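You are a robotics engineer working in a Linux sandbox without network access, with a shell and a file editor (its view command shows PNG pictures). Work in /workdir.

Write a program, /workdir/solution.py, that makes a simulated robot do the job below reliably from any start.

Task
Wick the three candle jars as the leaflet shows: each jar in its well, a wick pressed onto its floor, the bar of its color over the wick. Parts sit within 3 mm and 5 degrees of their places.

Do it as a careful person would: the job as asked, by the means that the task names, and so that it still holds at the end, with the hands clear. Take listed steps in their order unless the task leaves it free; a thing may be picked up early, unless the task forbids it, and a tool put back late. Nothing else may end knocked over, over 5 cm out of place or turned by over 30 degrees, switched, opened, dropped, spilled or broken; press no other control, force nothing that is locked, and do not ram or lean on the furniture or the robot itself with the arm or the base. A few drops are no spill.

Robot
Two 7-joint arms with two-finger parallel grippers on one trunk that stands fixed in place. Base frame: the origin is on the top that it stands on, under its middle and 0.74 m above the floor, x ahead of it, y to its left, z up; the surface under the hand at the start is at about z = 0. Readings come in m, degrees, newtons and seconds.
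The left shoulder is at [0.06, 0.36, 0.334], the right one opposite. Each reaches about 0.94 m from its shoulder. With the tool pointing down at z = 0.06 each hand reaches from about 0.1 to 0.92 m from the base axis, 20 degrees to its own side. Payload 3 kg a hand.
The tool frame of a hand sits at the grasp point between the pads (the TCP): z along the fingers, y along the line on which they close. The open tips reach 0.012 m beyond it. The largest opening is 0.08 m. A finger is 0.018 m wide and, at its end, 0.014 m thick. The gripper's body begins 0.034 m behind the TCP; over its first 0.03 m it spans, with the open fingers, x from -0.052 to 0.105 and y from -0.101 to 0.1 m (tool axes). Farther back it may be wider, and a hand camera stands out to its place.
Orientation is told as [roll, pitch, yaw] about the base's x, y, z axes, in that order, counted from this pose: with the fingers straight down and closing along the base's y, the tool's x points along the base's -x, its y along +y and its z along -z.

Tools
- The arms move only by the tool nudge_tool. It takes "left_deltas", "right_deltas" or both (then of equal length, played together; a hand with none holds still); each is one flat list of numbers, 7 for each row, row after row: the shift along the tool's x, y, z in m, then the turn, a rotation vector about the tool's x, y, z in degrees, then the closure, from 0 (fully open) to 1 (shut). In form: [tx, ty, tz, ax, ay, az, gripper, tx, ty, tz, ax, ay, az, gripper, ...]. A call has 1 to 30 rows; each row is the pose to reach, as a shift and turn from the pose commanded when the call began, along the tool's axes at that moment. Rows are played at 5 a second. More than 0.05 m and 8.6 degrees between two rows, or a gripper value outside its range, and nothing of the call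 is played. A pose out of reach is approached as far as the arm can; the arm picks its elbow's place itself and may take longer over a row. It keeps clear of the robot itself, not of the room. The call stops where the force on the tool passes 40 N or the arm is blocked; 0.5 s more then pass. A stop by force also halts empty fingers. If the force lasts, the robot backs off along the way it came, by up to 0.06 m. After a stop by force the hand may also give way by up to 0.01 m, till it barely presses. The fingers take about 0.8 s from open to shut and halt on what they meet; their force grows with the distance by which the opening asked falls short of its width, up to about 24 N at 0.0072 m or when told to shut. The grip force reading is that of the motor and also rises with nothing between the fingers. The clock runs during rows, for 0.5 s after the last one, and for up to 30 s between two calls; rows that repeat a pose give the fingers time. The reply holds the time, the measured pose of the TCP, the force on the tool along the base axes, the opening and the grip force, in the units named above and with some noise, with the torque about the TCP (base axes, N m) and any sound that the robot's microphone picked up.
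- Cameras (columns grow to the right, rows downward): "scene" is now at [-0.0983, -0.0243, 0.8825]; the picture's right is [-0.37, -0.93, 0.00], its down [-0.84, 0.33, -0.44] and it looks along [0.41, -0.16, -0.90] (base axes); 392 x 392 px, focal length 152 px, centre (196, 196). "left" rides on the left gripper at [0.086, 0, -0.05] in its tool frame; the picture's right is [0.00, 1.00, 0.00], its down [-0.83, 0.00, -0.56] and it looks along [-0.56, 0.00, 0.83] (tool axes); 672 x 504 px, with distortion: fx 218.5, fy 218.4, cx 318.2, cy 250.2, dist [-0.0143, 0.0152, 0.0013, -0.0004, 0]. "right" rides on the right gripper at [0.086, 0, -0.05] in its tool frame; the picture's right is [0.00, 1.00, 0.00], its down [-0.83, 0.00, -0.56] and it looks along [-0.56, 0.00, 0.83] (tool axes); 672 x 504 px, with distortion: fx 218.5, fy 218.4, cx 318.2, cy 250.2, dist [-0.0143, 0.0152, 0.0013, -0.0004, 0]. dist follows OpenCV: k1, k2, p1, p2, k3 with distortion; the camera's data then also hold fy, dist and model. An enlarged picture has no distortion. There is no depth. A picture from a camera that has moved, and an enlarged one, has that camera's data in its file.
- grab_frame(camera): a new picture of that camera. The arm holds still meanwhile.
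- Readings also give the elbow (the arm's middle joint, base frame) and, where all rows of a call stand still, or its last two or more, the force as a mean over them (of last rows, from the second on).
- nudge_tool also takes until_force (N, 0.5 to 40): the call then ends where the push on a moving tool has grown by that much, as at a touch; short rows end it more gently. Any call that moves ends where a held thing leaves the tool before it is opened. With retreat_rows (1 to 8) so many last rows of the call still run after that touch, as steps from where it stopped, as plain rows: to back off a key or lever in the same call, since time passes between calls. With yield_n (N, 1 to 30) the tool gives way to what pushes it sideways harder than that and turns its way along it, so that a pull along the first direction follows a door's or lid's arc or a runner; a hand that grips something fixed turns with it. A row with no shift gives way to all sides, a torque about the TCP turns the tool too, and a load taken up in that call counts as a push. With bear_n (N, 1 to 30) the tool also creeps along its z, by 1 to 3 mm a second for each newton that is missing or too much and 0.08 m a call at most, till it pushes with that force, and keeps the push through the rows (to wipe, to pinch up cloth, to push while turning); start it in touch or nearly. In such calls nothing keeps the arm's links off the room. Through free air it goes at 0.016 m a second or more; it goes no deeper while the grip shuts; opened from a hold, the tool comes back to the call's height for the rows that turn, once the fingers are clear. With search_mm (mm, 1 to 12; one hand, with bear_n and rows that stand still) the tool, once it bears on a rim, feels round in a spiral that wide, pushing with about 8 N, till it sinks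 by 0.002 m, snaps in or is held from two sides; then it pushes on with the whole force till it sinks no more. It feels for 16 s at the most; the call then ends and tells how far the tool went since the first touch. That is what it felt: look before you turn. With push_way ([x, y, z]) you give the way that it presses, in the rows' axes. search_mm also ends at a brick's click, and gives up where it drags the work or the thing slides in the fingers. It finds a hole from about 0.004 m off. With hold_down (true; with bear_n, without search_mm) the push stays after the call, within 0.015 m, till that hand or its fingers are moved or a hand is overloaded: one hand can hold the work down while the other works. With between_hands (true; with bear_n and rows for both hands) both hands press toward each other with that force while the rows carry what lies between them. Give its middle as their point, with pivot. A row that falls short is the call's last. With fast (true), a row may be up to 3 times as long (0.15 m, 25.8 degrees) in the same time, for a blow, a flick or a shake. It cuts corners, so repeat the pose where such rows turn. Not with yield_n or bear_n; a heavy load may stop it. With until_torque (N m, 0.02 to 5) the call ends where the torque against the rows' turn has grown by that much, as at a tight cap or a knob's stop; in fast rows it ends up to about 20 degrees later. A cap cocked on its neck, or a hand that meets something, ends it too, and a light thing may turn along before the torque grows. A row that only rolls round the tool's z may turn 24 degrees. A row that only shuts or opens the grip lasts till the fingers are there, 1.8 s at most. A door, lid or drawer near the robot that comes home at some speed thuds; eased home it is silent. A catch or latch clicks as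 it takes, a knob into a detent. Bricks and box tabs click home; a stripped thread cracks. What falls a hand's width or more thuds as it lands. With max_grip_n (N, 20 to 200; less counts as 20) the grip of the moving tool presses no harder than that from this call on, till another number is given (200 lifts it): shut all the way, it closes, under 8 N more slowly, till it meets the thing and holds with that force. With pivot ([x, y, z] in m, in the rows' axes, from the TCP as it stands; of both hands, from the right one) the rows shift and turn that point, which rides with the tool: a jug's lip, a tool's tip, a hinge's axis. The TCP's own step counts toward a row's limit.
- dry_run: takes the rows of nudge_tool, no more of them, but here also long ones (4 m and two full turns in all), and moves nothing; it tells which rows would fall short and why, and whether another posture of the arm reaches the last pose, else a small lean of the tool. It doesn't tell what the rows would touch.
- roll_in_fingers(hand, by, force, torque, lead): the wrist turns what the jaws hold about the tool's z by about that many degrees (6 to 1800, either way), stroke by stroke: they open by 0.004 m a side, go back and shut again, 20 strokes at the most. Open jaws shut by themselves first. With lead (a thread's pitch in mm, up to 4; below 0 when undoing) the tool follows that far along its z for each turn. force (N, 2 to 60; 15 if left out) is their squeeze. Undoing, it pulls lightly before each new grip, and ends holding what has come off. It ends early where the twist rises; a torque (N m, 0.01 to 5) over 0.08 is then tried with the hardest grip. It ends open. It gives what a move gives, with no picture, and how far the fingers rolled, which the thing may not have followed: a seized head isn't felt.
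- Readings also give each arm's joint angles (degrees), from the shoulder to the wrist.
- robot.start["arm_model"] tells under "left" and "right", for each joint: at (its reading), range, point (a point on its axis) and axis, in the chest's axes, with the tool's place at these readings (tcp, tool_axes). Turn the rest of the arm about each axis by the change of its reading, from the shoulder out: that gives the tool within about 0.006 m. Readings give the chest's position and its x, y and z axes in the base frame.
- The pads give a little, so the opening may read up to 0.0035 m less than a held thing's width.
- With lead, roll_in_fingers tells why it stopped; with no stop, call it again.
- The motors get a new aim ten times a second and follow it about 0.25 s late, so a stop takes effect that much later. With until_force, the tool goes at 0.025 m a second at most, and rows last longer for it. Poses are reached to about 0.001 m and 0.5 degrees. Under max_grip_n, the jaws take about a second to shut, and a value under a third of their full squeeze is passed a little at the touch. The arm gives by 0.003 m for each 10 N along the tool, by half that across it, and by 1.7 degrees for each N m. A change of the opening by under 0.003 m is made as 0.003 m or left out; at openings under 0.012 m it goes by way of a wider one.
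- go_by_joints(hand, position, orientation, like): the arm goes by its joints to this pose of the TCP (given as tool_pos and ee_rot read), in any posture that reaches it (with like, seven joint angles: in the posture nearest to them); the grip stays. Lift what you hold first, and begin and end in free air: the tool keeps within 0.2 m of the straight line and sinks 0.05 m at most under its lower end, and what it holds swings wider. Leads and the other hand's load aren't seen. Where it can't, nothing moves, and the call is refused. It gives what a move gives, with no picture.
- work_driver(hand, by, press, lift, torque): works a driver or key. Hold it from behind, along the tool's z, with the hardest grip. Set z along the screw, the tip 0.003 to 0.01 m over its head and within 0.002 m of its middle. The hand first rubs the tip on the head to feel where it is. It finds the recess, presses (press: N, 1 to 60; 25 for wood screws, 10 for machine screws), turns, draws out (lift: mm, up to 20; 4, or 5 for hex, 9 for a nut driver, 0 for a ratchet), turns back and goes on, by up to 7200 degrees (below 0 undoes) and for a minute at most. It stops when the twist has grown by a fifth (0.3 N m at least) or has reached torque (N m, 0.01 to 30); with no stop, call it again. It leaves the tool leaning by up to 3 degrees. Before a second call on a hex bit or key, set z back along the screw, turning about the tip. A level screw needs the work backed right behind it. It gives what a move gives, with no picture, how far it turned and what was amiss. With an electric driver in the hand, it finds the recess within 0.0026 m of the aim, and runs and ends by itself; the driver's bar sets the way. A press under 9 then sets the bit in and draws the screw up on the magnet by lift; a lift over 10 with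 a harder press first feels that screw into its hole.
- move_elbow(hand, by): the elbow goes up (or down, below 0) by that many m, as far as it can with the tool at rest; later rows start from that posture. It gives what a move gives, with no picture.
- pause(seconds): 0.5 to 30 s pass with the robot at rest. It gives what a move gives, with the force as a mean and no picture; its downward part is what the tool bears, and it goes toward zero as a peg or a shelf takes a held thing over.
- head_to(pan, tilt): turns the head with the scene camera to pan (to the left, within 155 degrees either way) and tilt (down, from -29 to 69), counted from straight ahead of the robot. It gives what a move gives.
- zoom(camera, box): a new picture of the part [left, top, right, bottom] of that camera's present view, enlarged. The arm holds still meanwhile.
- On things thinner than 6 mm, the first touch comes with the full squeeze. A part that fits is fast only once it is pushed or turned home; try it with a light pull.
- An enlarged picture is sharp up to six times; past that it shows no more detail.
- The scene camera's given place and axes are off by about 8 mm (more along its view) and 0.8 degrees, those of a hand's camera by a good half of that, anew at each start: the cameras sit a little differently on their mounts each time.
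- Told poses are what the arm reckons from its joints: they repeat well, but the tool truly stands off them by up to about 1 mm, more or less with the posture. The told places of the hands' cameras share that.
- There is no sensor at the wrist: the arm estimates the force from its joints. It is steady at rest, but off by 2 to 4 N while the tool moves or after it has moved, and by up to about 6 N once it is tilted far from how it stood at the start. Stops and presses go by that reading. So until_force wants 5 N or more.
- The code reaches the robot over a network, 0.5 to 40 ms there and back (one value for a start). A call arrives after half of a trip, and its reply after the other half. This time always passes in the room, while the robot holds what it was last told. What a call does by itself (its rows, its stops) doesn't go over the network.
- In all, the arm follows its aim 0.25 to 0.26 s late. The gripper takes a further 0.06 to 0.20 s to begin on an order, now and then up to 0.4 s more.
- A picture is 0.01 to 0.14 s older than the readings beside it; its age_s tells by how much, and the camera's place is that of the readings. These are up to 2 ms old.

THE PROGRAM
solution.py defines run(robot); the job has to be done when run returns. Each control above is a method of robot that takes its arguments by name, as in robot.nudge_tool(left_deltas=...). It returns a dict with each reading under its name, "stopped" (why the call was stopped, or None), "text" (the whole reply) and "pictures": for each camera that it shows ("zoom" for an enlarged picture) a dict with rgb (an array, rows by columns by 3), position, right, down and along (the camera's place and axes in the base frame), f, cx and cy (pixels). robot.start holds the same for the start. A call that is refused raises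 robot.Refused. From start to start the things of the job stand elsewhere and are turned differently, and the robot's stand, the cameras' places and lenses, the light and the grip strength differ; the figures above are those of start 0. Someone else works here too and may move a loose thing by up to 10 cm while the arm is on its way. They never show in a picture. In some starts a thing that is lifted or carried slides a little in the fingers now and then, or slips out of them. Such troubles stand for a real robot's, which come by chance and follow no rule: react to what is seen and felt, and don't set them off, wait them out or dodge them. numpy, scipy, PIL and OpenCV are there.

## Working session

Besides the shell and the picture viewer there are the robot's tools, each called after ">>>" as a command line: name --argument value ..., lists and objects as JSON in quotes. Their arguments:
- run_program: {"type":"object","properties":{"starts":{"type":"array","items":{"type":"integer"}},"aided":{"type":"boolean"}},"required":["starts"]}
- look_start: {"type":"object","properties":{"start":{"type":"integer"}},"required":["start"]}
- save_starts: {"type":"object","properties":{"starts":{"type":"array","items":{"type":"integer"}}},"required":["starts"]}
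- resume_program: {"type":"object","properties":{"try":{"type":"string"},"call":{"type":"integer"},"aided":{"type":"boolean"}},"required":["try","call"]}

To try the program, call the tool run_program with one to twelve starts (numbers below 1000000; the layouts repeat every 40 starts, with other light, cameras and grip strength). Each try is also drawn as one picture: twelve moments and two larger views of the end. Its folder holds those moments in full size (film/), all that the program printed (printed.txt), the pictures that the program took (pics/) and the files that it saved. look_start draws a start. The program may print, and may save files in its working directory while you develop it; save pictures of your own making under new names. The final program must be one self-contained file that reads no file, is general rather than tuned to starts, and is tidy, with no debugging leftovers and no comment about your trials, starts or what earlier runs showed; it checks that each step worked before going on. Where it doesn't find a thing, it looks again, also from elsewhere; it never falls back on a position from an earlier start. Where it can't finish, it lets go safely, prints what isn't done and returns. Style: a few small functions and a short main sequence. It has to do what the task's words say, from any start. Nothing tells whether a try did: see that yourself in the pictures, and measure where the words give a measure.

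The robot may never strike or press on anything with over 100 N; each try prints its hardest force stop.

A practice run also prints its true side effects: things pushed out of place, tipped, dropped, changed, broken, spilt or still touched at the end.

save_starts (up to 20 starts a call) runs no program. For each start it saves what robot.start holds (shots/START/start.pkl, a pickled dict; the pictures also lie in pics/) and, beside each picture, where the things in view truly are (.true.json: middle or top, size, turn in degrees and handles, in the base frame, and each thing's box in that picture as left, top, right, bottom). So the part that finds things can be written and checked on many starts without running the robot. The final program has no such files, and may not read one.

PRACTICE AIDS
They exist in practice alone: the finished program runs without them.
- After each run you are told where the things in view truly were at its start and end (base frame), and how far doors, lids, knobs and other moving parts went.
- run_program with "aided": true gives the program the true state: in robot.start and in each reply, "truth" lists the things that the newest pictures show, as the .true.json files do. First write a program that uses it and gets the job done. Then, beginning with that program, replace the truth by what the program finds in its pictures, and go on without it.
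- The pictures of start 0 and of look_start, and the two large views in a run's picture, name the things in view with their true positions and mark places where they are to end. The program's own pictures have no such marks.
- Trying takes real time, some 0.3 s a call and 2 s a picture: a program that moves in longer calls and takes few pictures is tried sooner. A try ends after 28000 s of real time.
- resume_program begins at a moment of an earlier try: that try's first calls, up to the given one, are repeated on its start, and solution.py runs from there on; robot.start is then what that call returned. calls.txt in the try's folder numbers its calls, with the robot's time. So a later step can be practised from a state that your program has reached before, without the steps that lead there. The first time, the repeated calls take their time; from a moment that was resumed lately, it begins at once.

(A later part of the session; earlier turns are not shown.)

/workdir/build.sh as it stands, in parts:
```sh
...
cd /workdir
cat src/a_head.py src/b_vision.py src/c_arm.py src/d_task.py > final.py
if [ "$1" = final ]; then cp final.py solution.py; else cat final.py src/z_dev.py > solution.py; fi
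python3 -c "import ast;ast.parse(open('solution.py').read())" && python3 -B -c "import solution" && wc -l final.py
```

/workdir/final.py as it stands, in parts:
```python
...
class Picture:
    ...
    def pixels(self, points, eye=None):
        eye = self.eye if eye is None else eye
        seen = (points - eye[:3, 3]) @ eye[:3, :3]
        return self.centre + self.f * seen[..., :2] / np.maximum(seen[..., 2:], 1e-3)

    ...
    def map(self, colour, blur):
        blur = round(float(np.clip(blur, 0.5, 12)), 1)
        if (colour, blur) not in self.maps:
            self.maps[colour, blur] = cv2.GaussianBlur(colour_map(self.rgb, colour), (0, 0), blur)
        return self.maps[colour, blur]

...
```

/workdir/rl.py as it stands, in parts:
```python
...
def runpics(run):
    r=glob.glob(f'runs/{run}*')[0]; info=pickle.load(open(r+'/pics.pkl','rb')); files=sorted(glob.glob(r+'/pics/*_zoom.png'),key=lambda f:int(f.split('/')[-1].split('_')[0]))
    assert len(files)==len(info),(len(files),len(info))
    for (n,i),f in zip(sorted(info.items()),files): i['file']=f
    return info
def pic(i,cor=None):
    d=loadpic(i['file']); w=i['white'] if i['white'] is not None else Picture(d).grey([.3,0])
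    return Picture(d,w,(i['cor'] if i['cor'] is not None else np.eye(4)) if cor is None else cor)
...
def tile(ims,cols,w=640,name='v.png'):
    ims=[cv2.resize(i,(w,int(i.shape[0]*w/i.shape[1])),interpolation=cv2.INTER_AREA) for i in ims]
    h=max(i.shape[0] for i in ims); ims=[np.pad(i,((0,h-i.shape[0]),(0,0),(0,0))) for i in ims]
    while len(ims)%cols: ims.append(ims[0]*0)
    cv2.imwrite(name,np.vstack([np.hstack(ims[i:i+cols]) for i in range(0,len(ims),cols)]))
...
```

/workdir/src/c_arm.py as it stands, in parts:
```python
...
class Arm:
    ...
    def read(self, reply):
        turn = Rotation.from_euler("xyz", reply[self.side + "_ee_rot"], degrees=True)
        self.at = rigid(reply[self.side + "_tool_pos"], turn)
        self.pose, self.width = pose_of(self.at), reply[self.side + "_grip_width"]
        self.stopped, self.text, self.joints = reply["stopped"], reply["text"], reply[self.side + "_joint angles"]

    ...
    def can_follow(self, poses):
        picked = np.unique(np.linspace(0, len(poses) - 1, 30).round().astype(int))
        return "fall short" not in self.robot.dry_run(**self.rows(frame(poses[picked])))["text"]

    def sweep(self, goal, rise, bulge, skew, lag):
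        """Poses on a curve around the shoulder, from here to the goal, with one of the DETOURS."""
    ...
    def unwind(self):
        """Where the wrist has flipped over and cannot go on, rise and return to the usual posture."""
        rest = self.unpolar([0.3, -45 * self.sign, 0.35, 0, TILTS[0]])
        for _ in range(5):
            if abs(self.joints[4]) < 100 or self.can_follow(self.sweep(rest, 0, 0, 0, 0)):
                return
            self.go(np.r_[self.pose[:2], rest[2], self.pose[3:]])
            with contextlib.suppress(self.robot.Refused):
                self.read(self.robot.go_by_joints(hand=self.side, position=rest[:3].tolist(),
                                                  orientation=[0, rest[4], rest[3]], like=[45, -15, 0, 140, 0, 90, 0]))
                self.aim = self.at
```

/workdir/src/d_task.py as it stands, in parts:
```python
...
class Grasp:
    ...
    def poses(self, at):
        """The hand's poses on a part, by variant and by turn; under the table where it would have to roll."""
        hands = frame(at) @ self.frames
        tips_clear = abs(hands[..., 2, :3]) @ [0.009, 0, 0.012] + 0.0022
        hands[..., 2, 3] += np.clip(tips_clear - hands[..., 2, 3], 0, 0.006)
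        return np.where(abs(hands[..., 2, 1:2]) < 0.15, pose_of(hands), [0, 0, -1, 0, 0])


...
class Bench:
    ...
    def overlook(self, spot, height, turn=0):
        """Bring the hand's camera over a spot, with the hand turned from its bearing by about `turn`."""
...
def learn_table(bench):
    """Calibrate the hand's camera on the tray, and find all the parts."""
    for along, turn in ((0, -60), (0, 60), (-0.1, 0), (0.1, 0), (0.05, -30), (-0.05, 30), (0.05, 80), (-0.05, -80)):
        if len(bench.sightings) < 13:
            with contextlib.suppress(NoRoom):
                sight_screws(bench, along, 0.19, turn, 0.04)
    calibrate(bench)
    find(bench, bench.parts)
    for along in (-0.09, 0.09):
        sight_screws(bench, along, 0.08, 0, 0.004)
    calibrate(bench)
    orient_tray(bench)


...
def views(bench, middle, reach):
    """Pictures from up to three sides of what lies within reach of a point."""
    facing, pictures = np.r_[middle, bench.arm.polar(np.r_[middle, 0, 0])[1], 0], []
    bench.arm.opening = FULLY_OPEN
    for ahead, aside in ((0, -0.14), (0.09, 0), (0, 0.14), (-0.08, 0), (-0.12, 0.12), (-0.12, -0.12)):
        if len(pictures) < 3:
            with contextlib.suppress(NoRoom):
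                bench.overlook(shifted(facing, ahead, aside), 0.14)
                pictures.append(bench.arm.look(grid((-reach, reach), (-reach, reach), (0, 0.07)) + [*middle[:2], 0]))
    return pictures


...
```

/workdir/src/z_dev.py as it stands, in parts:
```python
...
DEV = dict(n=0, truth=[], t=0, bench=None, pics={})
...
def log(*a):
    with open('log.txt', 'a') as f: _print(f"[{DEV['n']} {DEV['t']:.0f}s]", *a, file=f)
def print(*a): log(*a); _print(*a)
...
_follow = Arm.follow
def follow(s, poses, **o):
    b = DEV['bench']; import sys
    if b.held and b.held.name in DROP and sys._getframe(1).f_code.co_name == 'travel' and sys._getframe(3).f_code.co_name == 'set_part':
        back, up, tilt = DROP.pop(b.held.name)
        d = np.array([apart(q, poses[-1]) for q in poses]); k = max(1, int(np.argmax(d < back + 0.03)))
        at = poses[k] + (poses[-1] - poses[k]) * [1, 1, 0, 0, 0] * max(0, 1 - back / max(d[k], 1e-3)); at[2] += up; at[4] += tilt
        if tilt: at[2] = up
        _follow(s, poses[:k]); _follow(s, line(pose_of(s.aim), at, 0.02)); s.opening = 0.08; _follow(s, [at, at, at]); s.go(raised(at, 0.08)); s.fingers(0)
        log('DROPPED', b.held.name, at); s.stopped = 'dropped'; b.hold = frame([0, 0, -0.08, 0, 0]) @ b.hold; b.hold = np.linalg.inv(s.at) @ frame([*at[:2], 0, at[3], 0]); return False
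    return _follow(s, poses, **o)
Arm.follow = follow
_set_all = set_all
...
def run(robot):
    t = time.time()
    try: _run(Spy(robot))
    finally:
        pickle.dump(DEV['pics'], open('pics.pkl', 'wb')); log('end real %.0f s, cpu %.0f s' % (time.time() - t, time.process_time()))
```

View /workdir/v.png

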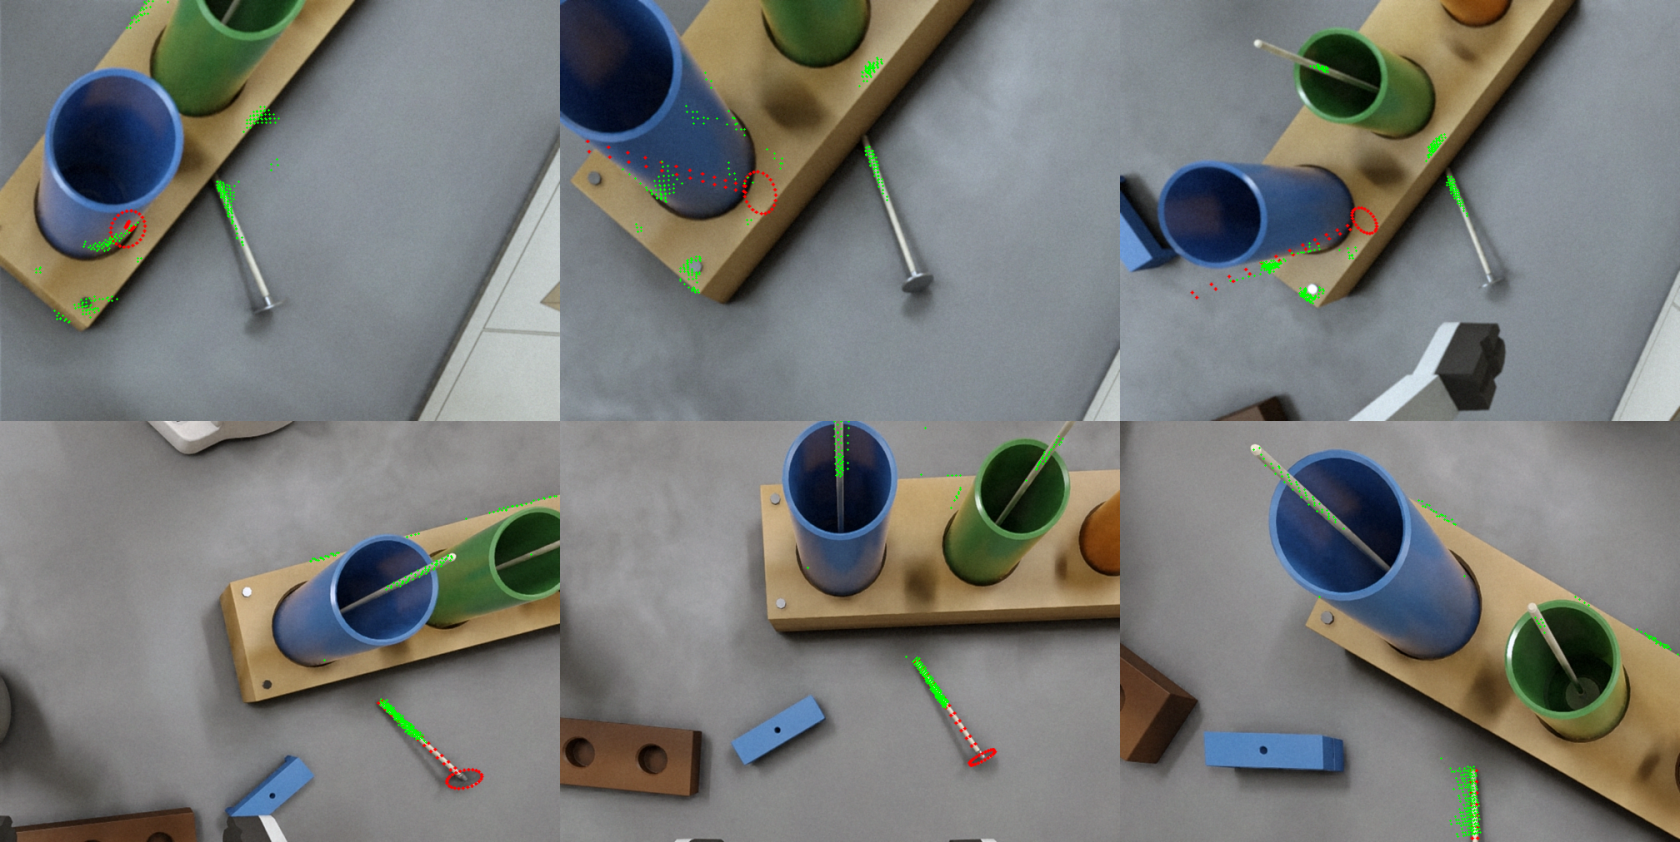

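```bash
cd /workdir; cat t33.py | head -40; cat > t38.py <<'E'
from rl import *
I=runpics('022_start10')
ims=[]
for k in (188,191,194):
    p=pic(I[k]); m=p.map('cream',0.5); ims.append(cv2.cvtColor((np.clip(m/1.5,0,1)*255).astype('u1'),cv2.COLOR_GRAY2BGR))
    pts=np.array([[.393,-.255,.006]])+np.linspace(-.04,.04,9)[:,None]*[np.cos(np.radians(13)),np.sin(np.radians(13)),.09]
    px=p.pixels(pts).astype(int); rgb=cv2.GaussianBlur(p.rgb,(0,0),.8)
    for x,y in px[::2]:
        w=rgb[y-6:y+7,x-6:x+7].reshape(-1,3); c=w[w.sum(1).argmax()]; t=c.sum()+.1
        print(k,c,'r-b %.3f r-g %.3f tot %.2f'%((c[0]-c[2])/t,(c[0]-c[1])/t,t), 'map %.2f'%m[y-6:y+7,x-6:x+7].max())
tile(ims,3,560)
E
python3 t38.py
```

```text
from rl import *
import sys,ast,time
ims=[]
for r in sorted(glob.glob('runs/018*')):
    I=runpics(r[5:]); txt=open(r+'/log.txt').read(); leaf=np.array(re.findall(r'leaflet \[([^\]]*)\] res',txt)[-1].split(),float)
    for m in re.finditer(r'\[(\d+) \d+s\] WIDE (\w+ \w+) \[([^\]]*)\] (\{.*\})\n.*CLOSE.*(\[.*\])',txt):
        T=ast.literal_eval(m[4]); ks=eval(m[5]); b=Bench(None); t=[x for x in b.parts if x.name==m[2]][0]; b.leaflet=leaf; b.tray=I[int(m[1])]['tray']
        if t.kind not in sys.argv[1]: continue
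        P=[pic(I[k]) for k in ks]; t0=time.time()
        if t.kind=='wick':
            for j in b.jars: j.pose=b.home(j)
            obs=b.obstacles([b.holder,*b.wicks,*b.bars])
            others=[c for k in ks+[int(m[1])] for c in truth(I[k],'wick') if apart(c['centre'],T['centre'])>.005 and not c['tilt']]
            obs+=[([*c['centre'][:2],0,0,0],0,0,.005,.1) for c in others]
            pl=threads(P,np.array(T['centre'])+[.03,-.04,0]); pl=pl[clearance(pl[:,None],obs)>0.002][:300]; shapes=(STEM,TAB)
        else:
            w=pic(I[int(m[1])]).without(apply(frame(leaf),LEAFLET.outline[:,:3]))
            for j in b.jars: w=w.without(j.shape.box(b.home(j),.002))
            for c in truth(I[int(m[1])],'wick holder'): w=w.without(HOLDER[0].box([*c['centre'][:2],0,c['yaw']+90,0],.002))
            shapes=(t.shape,Shape('any',np.vstack([t.shape.outline,t.shapes[1].outline[-12:]])))
            q,s=fit_tumbled([w],shapes,w.spots(t.shape,.02)[:4]); mid=apply(frame(q),[[0,0,t.shape.height/2]])[0]
            print('   wide',q,'%.2f'%s,np.round((mid-T['centre'])*1000,1)); pl=[mid]
            if not P: P=[w]
        q,s=fit_tumbled(P,shapes,pl); mid=apply(frame(q),[[0,0,t.shape.height/2]])[0]
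        print(r[9:],m[2],len(ks),'true tilt',T['tilt'],'yaw',T['yaw'],'fit',q,'%.2f'%s,'e',np.round((mid-T['centre'])*1000,1),'%.1fs'%(time.time()-t0))
        p=P[len(P)//2]; im=img(p); drawp(p,shapes[1],q,im,(0,0,255)); ims.append(im)
tile(ims,4,400)
188 [0.4393 0.4393 0.3921] r-b 0.034 r-g 0.000 tot 1.37 map 1.10
188 [0.7375 0.7496 0.7181] r-b 0.008 r-g -0.005 tot 2.31 map 1.21
188 [0.8192 0.8389 0.8126] r-b 0.003 r-g -0.008 tot 2.57 map 0.81
188 [0.8583 0.8786 0.8508] r-b 0.003 r-g -0.008 tot 2.69 map 0.41
188 [0.8315 0.8909 0.9602] r-b -0.046 r-g -0.021 tot 2.78 map 0.32
191 [0.5005 0.4968 0.4462] r-b 0.035 r-g 0.002 tot 1.54 map 1.50
191 [0.732  0.7464 0.7063] r-b 0.011 r-g -0.006 tot 2.28 map 0.87
191 [0.8353 0.8524 0.8216] r-b 0.005 r-g -0.007 tot 2.61 map 0.45
191 [0.8792 0.8927 0.8665] r-b 0.005 r-g -0.005 tot 2.74 map 0.42
191 [0.8066 0.8623 0.9298] r-b -0.046 r-g -0.021 tot 2.70 map 0.01
194 [0.4721 0.462  0.401 ] r-b 0.050 r-g 0.007 tot 1.44 map 1.49
194 [0.7074 0.7233 0.6804] r-b 0.012 r-g -0.007 tot 2.21 map 0.91
194 [0.8146 0.8372 0.8089] r-b 0.002 r-g -0.009 tot 2.56 map 0.53
194 [0.8366 0.852  0.8329] r-b 0.001 r-g -0.006 tot 2.62 map 0.44
194 [0.8025 0.8188 0.8003] r-b 0.001 r-g -0.006 tot 2.52 map 0.23
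```

View /workdir/v.png

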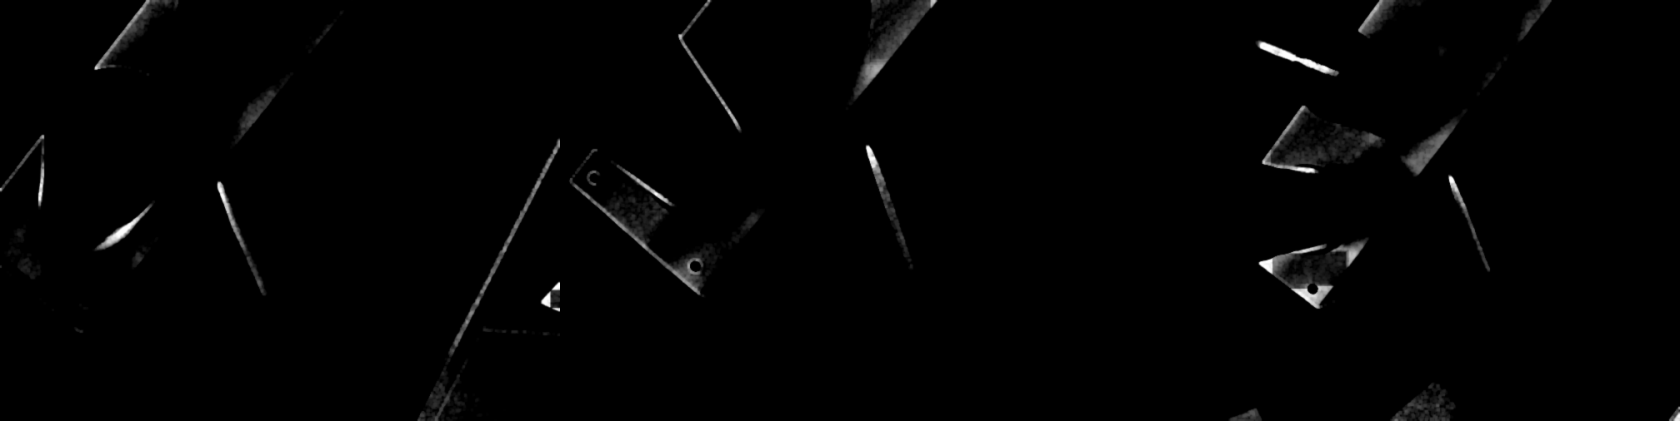

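```bash
cd /workdir; python3 - <<'E'
p='src/c_arm.py'; s=open(p).read()
s=s.replace('''        """Where the wrist has flipped over and cannot go on, rise and return to the usual posture."""''','''        """Where the elbow or the wrist has swung round so that the arm cannot go on, return to the usual posture."""''')
s=s.replace("if abs(self.joints[4]) < 100 or self.can_follow(self.sweep(rest, 0, 0, 0, 0)):","if max(abs(self.joints[2]), abs(self.joints[4])) < 70 or self.can_follow(self.sweep(rest, 0, 0, 0, 0)):")
open(p,'w').write(s)
p='src/d_task.py'; s=open(p).read()
s=s.replace('''        if len(pictures) < 3:
            with contextlib.suppress(NoRoom):''','''        if len(pictures) < 3:
            with contextlib.suppress(Trouble):''')
s=s.replace('''        with contextlib.suppress(NoRoom):
            bench.overlook(spot, 0.22)''','''        with contextlib.suppress(Trouble):
            bench.overlook(spot, 0.22)''')
open(p,'w').write(s)
p='src/z_dev.py'; s=open(p).read()
s=s.replace('''    return _follow(s, poses, **o)
''','''    r = _follow(s, poses, **o)
    if not r and not s.stopped: log('FELL SHORT', s.pose, 'of', poses[-1], s.joints)
    DEV['j3'] = max(DEV.get('j3', 0), abs(s.joints[2])); DEV['j5'] = max(DEV.get('j5', 0), abs(s.joints[4]))
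    return r
''')
s=s.replace("log('end real %.0f s, cpu %.0f s' % (time.time() - t, time.process_time()))","log('end real %.0f s, cpu %.0f s' % (time.time() - t, time.process_time()), 'j3', DEV.get('j3'), 'j5', DEV.get('j5'))")
open(p,'w').write(s)
E
./build.sh; cat slips.py
```

```text
1189 final.py
import glob,re,sys
for r in sorted(glob.glob('runs/0*')):
    if int(r[5:8])<int(sys.argv[1]): continue
    f=glob.glob(r+'/log.txt') or glob.glob(r+'/printed.txt')
    if not f: continue
    L=open(f[0]).read().split('\n'); last=None; n=0; out=[]
    for k,l in enumerate(L):
        m=re.search(r'\[(\d+) (\d+)s\] taken (\w+ \w+)',l)
        if m: last=m; n+=1
        if 'nudge' in l and 'held thing left' in l and last:
            t=re.search(r'\[(\d+) (\d+)s\].*?(\[[-\d., ]+\])',l); out.append(f'{last[3]} take#{n} t={t[2]} +{int(t[2])-int(last[2])}s at {t[3]}')
    if out or len(sys.argv)>2: print(r[5:],n,out)
```

>>> run_program --starts '[14,15,16,17,18,19,21,22,24,25,26,27]' --aided true

```text
start 14: the program ran to its end; ended at 299 s after 242 calls; force stops 0; side effects: none; picture: runs/023_start14/film.png
truly, at the start (base frame, m): orange candle jar middle [0.227, -0.035, 0.023], turned -29.0 degrees; orange centering bar middle [0.385, -0.195, 0.008], turned -40.0 degrees; green candle jar middle [0.107, -0.096, 0.029], turned -105.0 degrees; green centering bar middle [0.737, -0.445, 0.008], turned 18.0 degrees; blue candle jar middle [0.293, -0.119, 0.035], turned -51.0 degrees; blue centering bar middle [0.397, -0.145, 0.008], turned -38.0 degrees; wick middle [0.532, -0.302, 0.052], turned -34.0 degrees; wick middle [0.577, -0.333, 0.052], turned -34.0 degrees; wick middle [0.623, -0.364, 0.052], turned -34.0 degrees; leaflet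 middle [0.564, -0.046, 0.133], turned -38.0 degrees; wick holder middle [0.577, -0.333, 0.007], turned -34.0 degrees
truly, at the end (base frame, m): orange candle jar middle [0.238, -0.221, 0.033], turned -104.0 degrees; orange centering bar middle [0.238, -0.221, 0.057], turned -45.0 degrees; green candle jar middle [0.302, -0.285, 0.039], turned -90.0 degrees; green centering bar middle [0.302, -0.284, 0.069], turned 135.0 degrees; blue candle jar middle [0.372, -0.354, 0.045], turned -80.0 degrees; blue centering bar middle [0.371, -0.353, 0.081], turned -45.0 degrees; wick middle [0.372, -0.354, 0.063], turned -34.0 degrees; wick middle [0.238, -0.221, 0.063], turned 11.0 degrees; wick middle [0.302, -0.284, 0.063], turned -19.0 degrees; wick holder middle [0.577, -0.333, 0.007], turned -34.0 degrees; leaflet middle [0.564, -0.046, 0.133], turned -38.0 degrees
All three jars are wicked.

start 15: the program ran to its end; ended at 299 s after 241 calls; force stops 0; side effects: none; picture: runs/023_start15/film.png
truly, at the start (base frame, m): orange candle jar middle [0.276, 0.028, 0.023], turned 137.0 degrees; orange centering bar middle [0.441, -0.205, 0.008], turned -159.0 degrees; green candle jar middle [0.147, -0.021, 0.029], turned -156.0 degrees; green centering bar middle [0.503, -0.313, 0.008], turned 49.0 degrees; blue candle jar middle [0.308, -0.149, 0.035], turned 26.0 degrees; blue centering bar middle [0.375, -0.249, 0.008], turned 137.0 degrees; wick middle [0.567, -0.388, 0.052], turned -79.0 degrees; wick middle [0.578, -0.442, 0.052], turned -79.0 degrees; wick middle [0.588, -0.495, 0.052], turned -79.0 degrees; leaflet middle [0.601, -0.066, 0.133], turned -39.0 degrees; wick holder middle [0.578, -0.442, 0.007], turned -79.0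 degrees
truly, at the end (base frame, m): orange candle jar middle [0.238, -0.221, 0.033], turned 152.0 degrees; orange centering bar middle [0.238, -0.221, 0.057], turned 135.0 degrees; green candle jar middle [0.302, -0.284, 0.039], turned -156.0 degrees; green centering bar middle [0.302, -0.285, 0.069], turned 135.0 degrees; blue candle jar middle [0.371, -0.353, 0.045], turned -18.0 degrees; blue centering bar middle [0.37, -0.353, 0.081], turned 135.0 degrees; wick middle [0.371, -0.353, 0.063], turned -79.0 degrees; wick middle [0.238, -0.221, 0.063], turned -18.0 degrees; wick middle [0.302, -0.284, 0.063], turned -47.0 degrees; wick holder middle [0.578, -0.442, 0.007], turned -79.0 degrees; leaflet middle [0.601, -0.066, 0.133], turned -39.0 degrees
All three jars are wicked.

start 16: the program ran to its end; ended at 297 s after 239 calls; force stops 0; side effects: none; picture: runs/023_start16/film.png
truly, at the start (base frame, m): orange candle jar middle [0.169, 0.023, 0.023], turned -13.0 degrees; orange centering bar middle [0.416, -0.247, 0.008], turned 91.0 degrees; green candle jar middle [0.137, 0.118, 0.029], turned 157.0 degrees; green centering bar middle [0.613, -0.386, 0.008], turned -18.0 degrees; blue candle jar middle [0.366, -0.17, 0.035], turned 145.0 degrees; blue centering bar middle [0.551, -0.314, 0.008], turned 69.0 degrees; wick middle [0.393, -0.39, 0.052], turned -35.0 degrees; wick middle [0.438, -0.421, 0.052], turned -35.0 degrees; wick middle [0.483, -0.453, 0.052], turned -35.0 degrees; leaflet middle [0.465, 0.006, 0.133], turned -40.0 degrees; wick holder middle [0.438, -0.421, 0.007], turned -35.0 degrees
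truly, at the end (base frame, m): orange candle jar middle [0.168, -0.15, 0.033], turned -13.0 degrees; orange centering bar middle [0.168, -0.15, 0.057], turned 135.0 degrees; green candle jar middle [0.231, -0.215, 0.039], turned 127.0 degrees; green centering bar middle [0.231, -0.214, 0.069], turned 135.0 degrees; blue candle jar middle [0.3, -0.283, 0.045], turned 130.0 degrees; blue centering bar middle [0.3, -0.283, 0.081], turned 135.0 degrees; wick middle [0.3, -0.283, 0.063], turned -20.0 degrees; wick middle [0.168, -0.15, 0.063], turned 40.0 degrees; wick middle [0.231, -0.215, 0.063], turned 25.0 degrees; wick holder middle [0.438, -0.421, 0.007], turned -35.0 degrees; leaflet middle [0.465, 0.006, 0.133], turned -40.0 degrees
All three jars are wicked.

start 17: the program ran to its end; ended at 357 s after 279 calls; force stops 0; side effects: none; picture: runs/023_start17/film.png
truly, at the start (base frame, m): orange candle jar middle [0.42, 0.416, 0.023], turned -63.0 degrees; orange centering bar middle [0.309, 0.152, 0.008], turned -38.0 degrees; green candle jar middle [0.569, 0.341, 0.029], turned 66.0 degrees; green centering bar middle [-0.024, 0.16, 0.008], turned -133.0 degrees; blue candle jar middle [0.457, 0.186, 0.035], turned -6.0 degrees; blue centering bar middle [0.274, -0.056, 0.008], turned 90.0 degrees; leaflet middle [0.581, 0.038, 0.133], turned -134.0 degrees; wick holder middle [0.17, 0.018, 0.007], turned -116.0 degrees
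truly, at the end (base frame, m): orange candle jar middle [0.345, 0.327, 0.033], turned -79.0 degrees; orange centering bar middle [0.345, 0.327, 0.057], turned 45.0 degrees; green candle jar middle [0.281, 0.264, 0.039], turned 35.0 degrees; green centering bar middle [0.281, 0.263, 0.069], turned -137.0 degrees; blue candle jar middle [0.213, 0.195, 0.045], turned -36.0 degrees; blue centering bar middle [0.212, 0.195, 0.081], turned 45.0 degrees; wick middle [0.213, 0.195, 0.063], turned -85.0 degrees; wick holder middle [0.17, 0.018, 0.007], turned -116.0 degrees; leaflet middle [0.581, 0.038, 0.133], turned -134.0 degrees
All three jars are wicked.

start 18: the program ran to its end; ended at 297 s after 236 calls; force stops 0; side effects: none; picture: runs/023_start18/film.png
truly, at the start (base frame, m): orange candle jar middle [0.245, -0.033, 0.023], turned -33.0 degrees; orange centering bar middle [0.712, -0.456, 0.008], turned -108.0 degrees; green candle jar middle [0.332, -0.107, 0.029], turned -142.0 degrees; green centering bar middle [0.574, -0.382, 0.008], turned -120.0 degrees; blue candle jar middle [0.15, -0.086, 0.035], turned -22.0 degrees; blue centering bar middle [0.437, -0.186, 0.008], turned 161.0 degrees; wick middle [0.429, -0.475, 0.052], turned -65.0 degrees; wick middle [0.452, -0.525, 0.052], turned -65.0 degrees; wick middle [0.476, -0.574, 0.052], turned -65.0 degrees; leaflet middle [0.595, -0.058, 0.133], turned -46.0 degrees; wick holder middle [0.452, -0.525, 0.007], turned -65.0 degrees
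truly, at the end (base frame, m): orange candle jar middle [0.238, -0.221, 0.033], turned -33.0 degrees; orange centering bar middle [0.239, -0.221, 0.057], turned -45.0 degrees; green candle jar middle [0.301, -0.285, 0.039], turned -172.0 degrees; green centering bar middle [0.302, -0.285, 0.069], turned -45.0 degrees; blue candle jar middle [0.371, -0.353, 0.045], turned -53.0 degrees; blue centering bar middle [0.371, -0.353, 0.081], turned 135.0 degrees; wick middle [0.371, -0.353, 0.063], turned -52.0 degrees; wick middle [0.238, -0.221, 0.063], turned 10.0 degrees; wick middle [0.301, -0.285, 0.063], turned -20.0 degrees; wick holder middle [0.452, -0.525, 0.007], turned -65.0 degrees; leaflet middle [0.595, -0.058, 0.133], turned -46.0 degrees
All three jars are wicked.

start 19: the program ran to its end; ended at 316 s after 249 calls; force stops 0; side effects: none; picture: runs/023_start19/film.png
truly, at the start (base frame, m): orange candle jar middle [0.211, -0.044, 0.023], turned 57.0 degrees; orange centering bar middle [0.46, -0.233, 0.008], turned 81.0 degrees; green candle jar middle [0.39, -0.161, 0.029], turned 119.0 degrees; green centering bar middle [0.743, -0.337, 0.008], turned -12.0 degrees; blue candle jar middle [0.163, -0.137, 0.035], turned 10.0 degrees; blue centering bar middle [0.585, -0.577, 0.008], turned 141.0 degrees; wick middle [0.514, -0.369, 0.052], turned -16.0 degrees; wick middle [0.567, -0.384, 0.052], turned -16.0 degrees; wick middle [0.62, -0.4, 0.052], turned -16.0 degrees; leaflet middle [0.588, -0.051, 0.133], turned -34.0 degrees; wick holder middle [0.567, -0.384, 0.007], turned -16.0 degrees
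truly, at the end (base frame, m): orange candle jar middle [0.238, -0.222, 0.033], turned 86.0 degrees; orange centering bar middle [0.239, -0.222, 0.057], turned 135.0 degrees; green candle jar middle [0.302, -0.285, 0.039], turned -149.0 degrees; green centering bar middle [0.302, -0.285, 0.069], turned 135.0 degrees; blue candle jar middle [0.37, -0.354, 0.045], turned -51.0 degrees; blue centering bar middle [0.37, -0.354, 0.081], turned 135.0 degrees; wick middle [0.37, -0.354, 0.063], turned -16.0 degrees; wick middle [0.238, -0.222, 0.063], turned 29.0 degrees; wick middle [0.302, -0.285, 0.063], turned -1.0 degrees; wick holder middle [0.567, -0.384, 0.007], turned -16.0 degrees; leaflet middle [0.588, -0.051, 0.133], turned -34.0 degrees
All three jars are wicked.

start 21: the program ran to its end; ended at 586 s after 458 calls; force stops 0; side effects: none; picture: runs/023_start21/film.png
truly, at the start (base frame, m): orange candle jar middle [0.466, -0.317, 0.023], turned -80.0 degrees; orange centering bar middle [0.685, -0.373, 0.008], turned -56.0 degrees; green candle jar middle [0.14, -0.038, 0.029], turned 113.0 degrees; green centering bar middle [0.661, -0.489, 0.008], turned 151.0 degrees; blue candle jar middle [0.341, -0.213, 0.035], turned -83.0 degrees; blue centering bar middle [0.633, -0.574, 0.008], turned 123.0 degrees; wick middle [0.424, -0.515, 0.052], turned -27.0 degrees; wick middle [0.472, -0.54, 0.052], turned -27.0 degrees; wick middle [0.521, -0.565, 0.052], turned -27.0 degrees; leaflet middle [0.477, -0.073, 0.133], turned -46.0 degrees; wick holder middle [0.472, -0.54, 0.007], turned -27.0 degrees
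truly, at the end (base frame, m): orange candle jar middle [0.239, -0.221, 0.033], turned -80.0 degrees; orange centering bar middle [0.239, -0.222, 0.057], turned -45.0 degrees; green candle jar middle [0.302, -0.285, 0.039], turned -102.0 degrees; green centering bar middle [0.303, -0.286, 0.069], turned 135.0 degrees; blue candle jar middle [0.371, -0.354, 0.045], turned -124.0 degrees; blue centering bar middle [0.372, -0.355, 0.081], turned 135.0 degrees; wick middle [0.371, -0.354, 0.063], turned 3.0 degrees; wick middle [0.239, -0.221, 0.063], turned 47.0 degrees; wick middle [0.302, -0.285, 0.063], turned 18.0 degrees; wick holder middle [0.472, -0.54, 0.007], turned -27.0 degrees; leaflet middle [0.477, -0.073, 0.133], turned -46.0 degrees
Trying again: the green jar does not go home.
Trying again: the green jar does not go home.
Trying again: the green jar does not go home.
Trying again: the hand met something on its way down to the blue jar.
All three jars are wicked.

start 22: the program ran to its end; ended at 307 s after 237 calls; force stops 0; side effects: none; picture: runs/023_start22/film.png
truly, at the start (base frame, m): orange candle jar middle [0.443, -0.244, 0.023], turned 140.0 degrees; orange centering bar middle [0.677, -0.551, 0.008], turned 46.0 degrees; green candle jar middle [0.266, 0.065, 0.029], turned 59.0 degrees; green centering bar middle [0.441, -0.532, 0.008], turned -37.0 degrees; blue candle jar middle [0.267, -0.085, 0.035], turned 8.0 degrees; blue centering bar middle [0.503, -0.285, 0.008], turned 41.0 degrees; wick middle [0.462, -0.409, 0.052], turned -36.0 degrees; wick middle [0.506, -0.441, 0.052], turned -36.0 degrees; wick middle [0.551, -0.473, 0.052], turned -36.0 degrees; leaflet middle [0.537, -0.064,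 0.133], turned -39.0 degrees; wick holder middle [0.506, -0.441, 0.007], turned -36.0 degrees
truly, at the end (base frame, m): orange candle jar middle [0.238, -0.222, 0.033], turned -176.0 degrees; orange centering bar middle [0.238, -0.221, 0.057], turned 135.0 degrees; green candle jar middle [0.302, -0.284, 0.039], turned -31.0 degrees; green centering bar middle [0.303, -0.285, 0.069], turned -45.0 degrees; blue candle jar middle [0.371, -0.354, 0.045], turned -54.0 degrees; blue centering bar middle [0.371, -0.354, 0.081], turned 135.0 degrees; wick middle [0.371, -0.354, 0.063], turned -36.0 degrees; wick middle [0.238, -0.222, 0.063], turned 24.0 degrees; wick middle [0.302, -0.284, 0.063], turned -5.0 degrees; wick holder middle [0.506, -0.441, 0.007], turned -36.0 degrees; leaflet middle [0.537, -0.064, 0.133], turned -39.0 degrees
All three jars are wicked.

start 24: the program ran to its end; ended at 380 s after 297 calls; force stops 0; side effects: none; picture: runs/023_start24/film.png
truly, at the start (base frame, m): orange candle jar middle [0.319, -0.118, 0.023], turned 130.0 degrees; orange centering bar middle [0.397, -0.157, 0.008], turned 111.0 degrees; green candle jar middle [0.25, -0.019, 0.029], turned -78.0 degrees; green centering bar middle [0.696, -0.31, 0.008], turned -46.0 degrees; blue candle jar middle [0.117, -0.021, 0.035], turned -144.0 degrees; blue centering bar middle [0.491, -0.517, 0.008], turned -26.0 degrees; wick middle [0.491, -0.338, 0.052], turned -57.0 degrees; wick middle [0.522, -0.384, 0.052], turned -57.0 degrees; wick middle [0.552, -0.43, 0.052], turned -57.0 degrees; leaflet middle [0.555, -0.021, 0.133], turned -51.0 degrees; wick holder middle [0.522, -0.384, 0.007], turned -57.0 degrees
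truly, at the end (base frame, m): orange candle jar middle [0.168, -0.15, 0.033], turned 145.0 degrees; orange centering bar middle [0.169, -0.15, 0.057], turned 135.0 degrees; green candle jar middle [0.232, -0.214, 0.039], turned -92.0 degrees; green centering bar middle [0.232, -0.214, 0.069], turned -45.0 degrees; blue candle jar middle [0.3, -0.283, 0.045], turned -113.0 degrees; blue centering bar middle [0.3, -0.283, 0.081], turned 135.0 degrees; wick middle [0.3, -0.283, 0.063], turned -41.0 degrees; wick middle [0.168, -0.15, 0.063], turned 3.0 degrees; wick middle [0.232, -0.214, 0.063], turned 4.0 degrees; wick holder middle [0.522, -0.384, 0.007], turned -57.0 degrees; leaflet middle [0.555, -0.021, 0.133], turned -51.0 degrees
Trying again: the blue jar is not in the fingers.
All three jars are wicked.

start 25: the program ran to its end; ended at 366 s after 283 calls; force stops 0; side effects: none; picture: runs/023_start25/film.png
truly, at the start (base frame, m): orange candle jar middle [0.152, -0.086, 0.023], turned -19.0 degrees; orange centering bar middle [0.348, -0.169, 0.008], turned 23.0 degrees; green candle jar middle [0.281, -0.053, 0.029], turned -97.0 degrees; green centering bar middle [0.454, -0.281, 0.008], turned 23.0 degrees; blue candle jar middle [0.154, 0.038, 0.035], turned -42.0 degrees; blue centering bar middle [0.422, -0.207, 0.008], turned 134.0 degrees; wick middle [0.501, -0.459, 0.052], turned -56.0 degrees; wick middle [0.532, -0.505, 0.052], turned -56.0 degrees; wick middle [0.563, -0.55, 0.052], turned -56.0 degrees; leaflet middle [0.604, -0.119, 0.133], turned -36.0 degrees; wick holder middle [0.532, -0.505, 0.007], turned -56.0 degrees
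truly, at the end (base frame, m): orange candle jar middle [0.238, -0.222, 0.033], turned 71.0 degrees; orange centering bar middle [0.238, -0.221, 0.057], turned 135.0 degrees; green candle jar middle [0.302, -0.285, 0.039], turned -146.0 degrees; green centering bar middle [0.302, -0.285, 0.069], turned -45.0 degrees; blue candle jar middle [0.371, -0.354, 0.045], turned -117.0 degrees; blue centering bar middle [0.37, -0.353, 0.081], turned 136.0 degrees; wick middle [0.371, -0.354, 0.063], turned -40.0 degrees; wick middle [0.238, -0.222, 0.063], turned 5.0 degrees; wick middle [0.302, -0.285, 0.063], turned -25.0 degrees; wick holder middle [0.532, -0.505, 0.007], turned -56.0 degrees; leaflet middle [0.604, -0.119, 0.133], turned -36.0 degrees
Trying again: the arm was held up on its way (stopped in row 5 (right hand): the held thing left the tool; the commanded pose is now the measured one).
All three jars are wicked.

start 26: the program ran to its end; ended at 295 s after 241 calls; force stops 0; side effects: none; picture: runs/023_start26/film.png
truly, at the start (base frame, m): orange candle jar middle [0.155, -0.089, 0.023], turned 103.0 degrees; orange centering bar middle [0.522, -0.411, 0.008], turned 174.0 degrees; green candle jar middle [0.358, -0.084, 0.029], turned 123.0 degrees; green centering bar middle [0.458, -0.246, 0.008], turned 41.0 degrees; blue candle jar middle [0.373, -0.179, 0.035], turned 48.0 degrees; blue centering bar middle [0.646, -0.439, 0.008], turned 47.0 degrees; wick middle [0.451, -0.535, 0.052], turned -19.0 degrees; wick middle [0.503, -0.553, 0.052], turned -19.0 degrees; wick middle [0.555, -0.571, 0.052], turned -19.0 degrees; leaflet middle [0.605, -0.089, 0.133], turned -50.0 degrees; wick holder middle [0.503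, -0.553, 0.007], turned -19.0 degrees
truly, at the end (base frame, m): orange candle jar middle [0.238, -0.221, 0.033], turned 133.0 degrees; orange centering bar middle [0.238, -0.221, 0.057], turned -45.0 degrees; green candle jar middle [0.303, -0.285, 0.039], turned 93.0 degrees; green centering bar middle [0.302, -0.285, 0.069], turned -45.0 degrees; blue candle jar middle [0.371, -0.354, 0.045], turned 18.0 degrees; blue centering bar middle [0.37, -0.354, 0.081], turned 135.0 degrees; wick middle [0.371, -0.354, 0.063], turned 11.0 degrees; wick middle [0.238, -0.221, 0.063], turned 56.0 degrees; wick middle [0.303, -0.285, 0.063], turned 26.0 degrees; wick holder middle [0.503, -0.553, 0.007], turned -19.0 degrees; leaflet middle [0.605, -0.089, 0.133], turned -50.0 degrees
All three jars are wicked.

start 27: the program ran to its end; ended at 862 s after 669 calls; force stops 0; side effects: none; picture: runs/023_start27/film.png
truly, at the start (base frame, m): orange candle jar middle [0.421, -0.247, 0.023], turned 157.0 degrees; orange centering bar middle [0.529, -0.302, 0.008], turned 53.0 degrees; green candle jar middle [0.301, -0.129, 0.029], turned -171.0 degrees; green centering bar middle [0.737, -0.329, 0.008], turned 141.0 degrees; blue candle jar middle [0.129, -0.063, 0.035], turned 19.0 degrees; blue centering bar middle [0.653, -0.328, 0.008], turned 102.0 degrees; wick middle [0.55, -0.43, 0.052], turned -67.0 degrees; wick middle [0.571, -0.481, 0.052], turned -67.0 degrees; wick middle [0.593, -0.531, 0.052], turned -67.0 degrees; leaflet middle [0.533, -0.037, 0.133], turned -48.0 degrees; wick holder middle [0.571, -0.481, 0.007], turned -67.0 degrees
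truly, at the end (base frame, m): orange candle jar middle [0.239, -0.221, 0.033], turned -176.0 degrees; orange centering bar middle [0.51, -0.297, 0.008], turned 157.0 degrees; green candle jar middle [0.302, -0.285, 0.039], turned 159.0 degrees; green centering bar middle [0.302, -0.285, 0.069], turned 134.0 degrees; blue candle jar middle [0.371, -0.353, 0.045], turned 36.0 degrees; blue centering bar middle [0.371, -0.354, 0.081], turned -45.0 degrees; wick middle [0.371, -0.353, 0.063], turned -52.0 degrees; wick middle [0.239, -0.221, 0.063], turned -7.0 degrees; wick middle [0.302, -0.285, 0.063], turned -37.0 degrees; leaflet middle [0.533, -0.037, 0.133], turned -48.0 degrees; wick holder middle [0.571, -0.481, 0.007], turned -67.0 degrees
Trying again: the blue jar is not in the fingers.
Trying again: the arm was held up on its way (stopped in row 5 (right hand): the held thing left the tool; the commanded pose is now the measured one).
Trying again: the arm was held up on its way (stopped in row 8 (right hand): the held thing left the tool; the commanded pose is now the measured one).
Stopped: too many mishaps with the orange bar. Not done: orange bar
```

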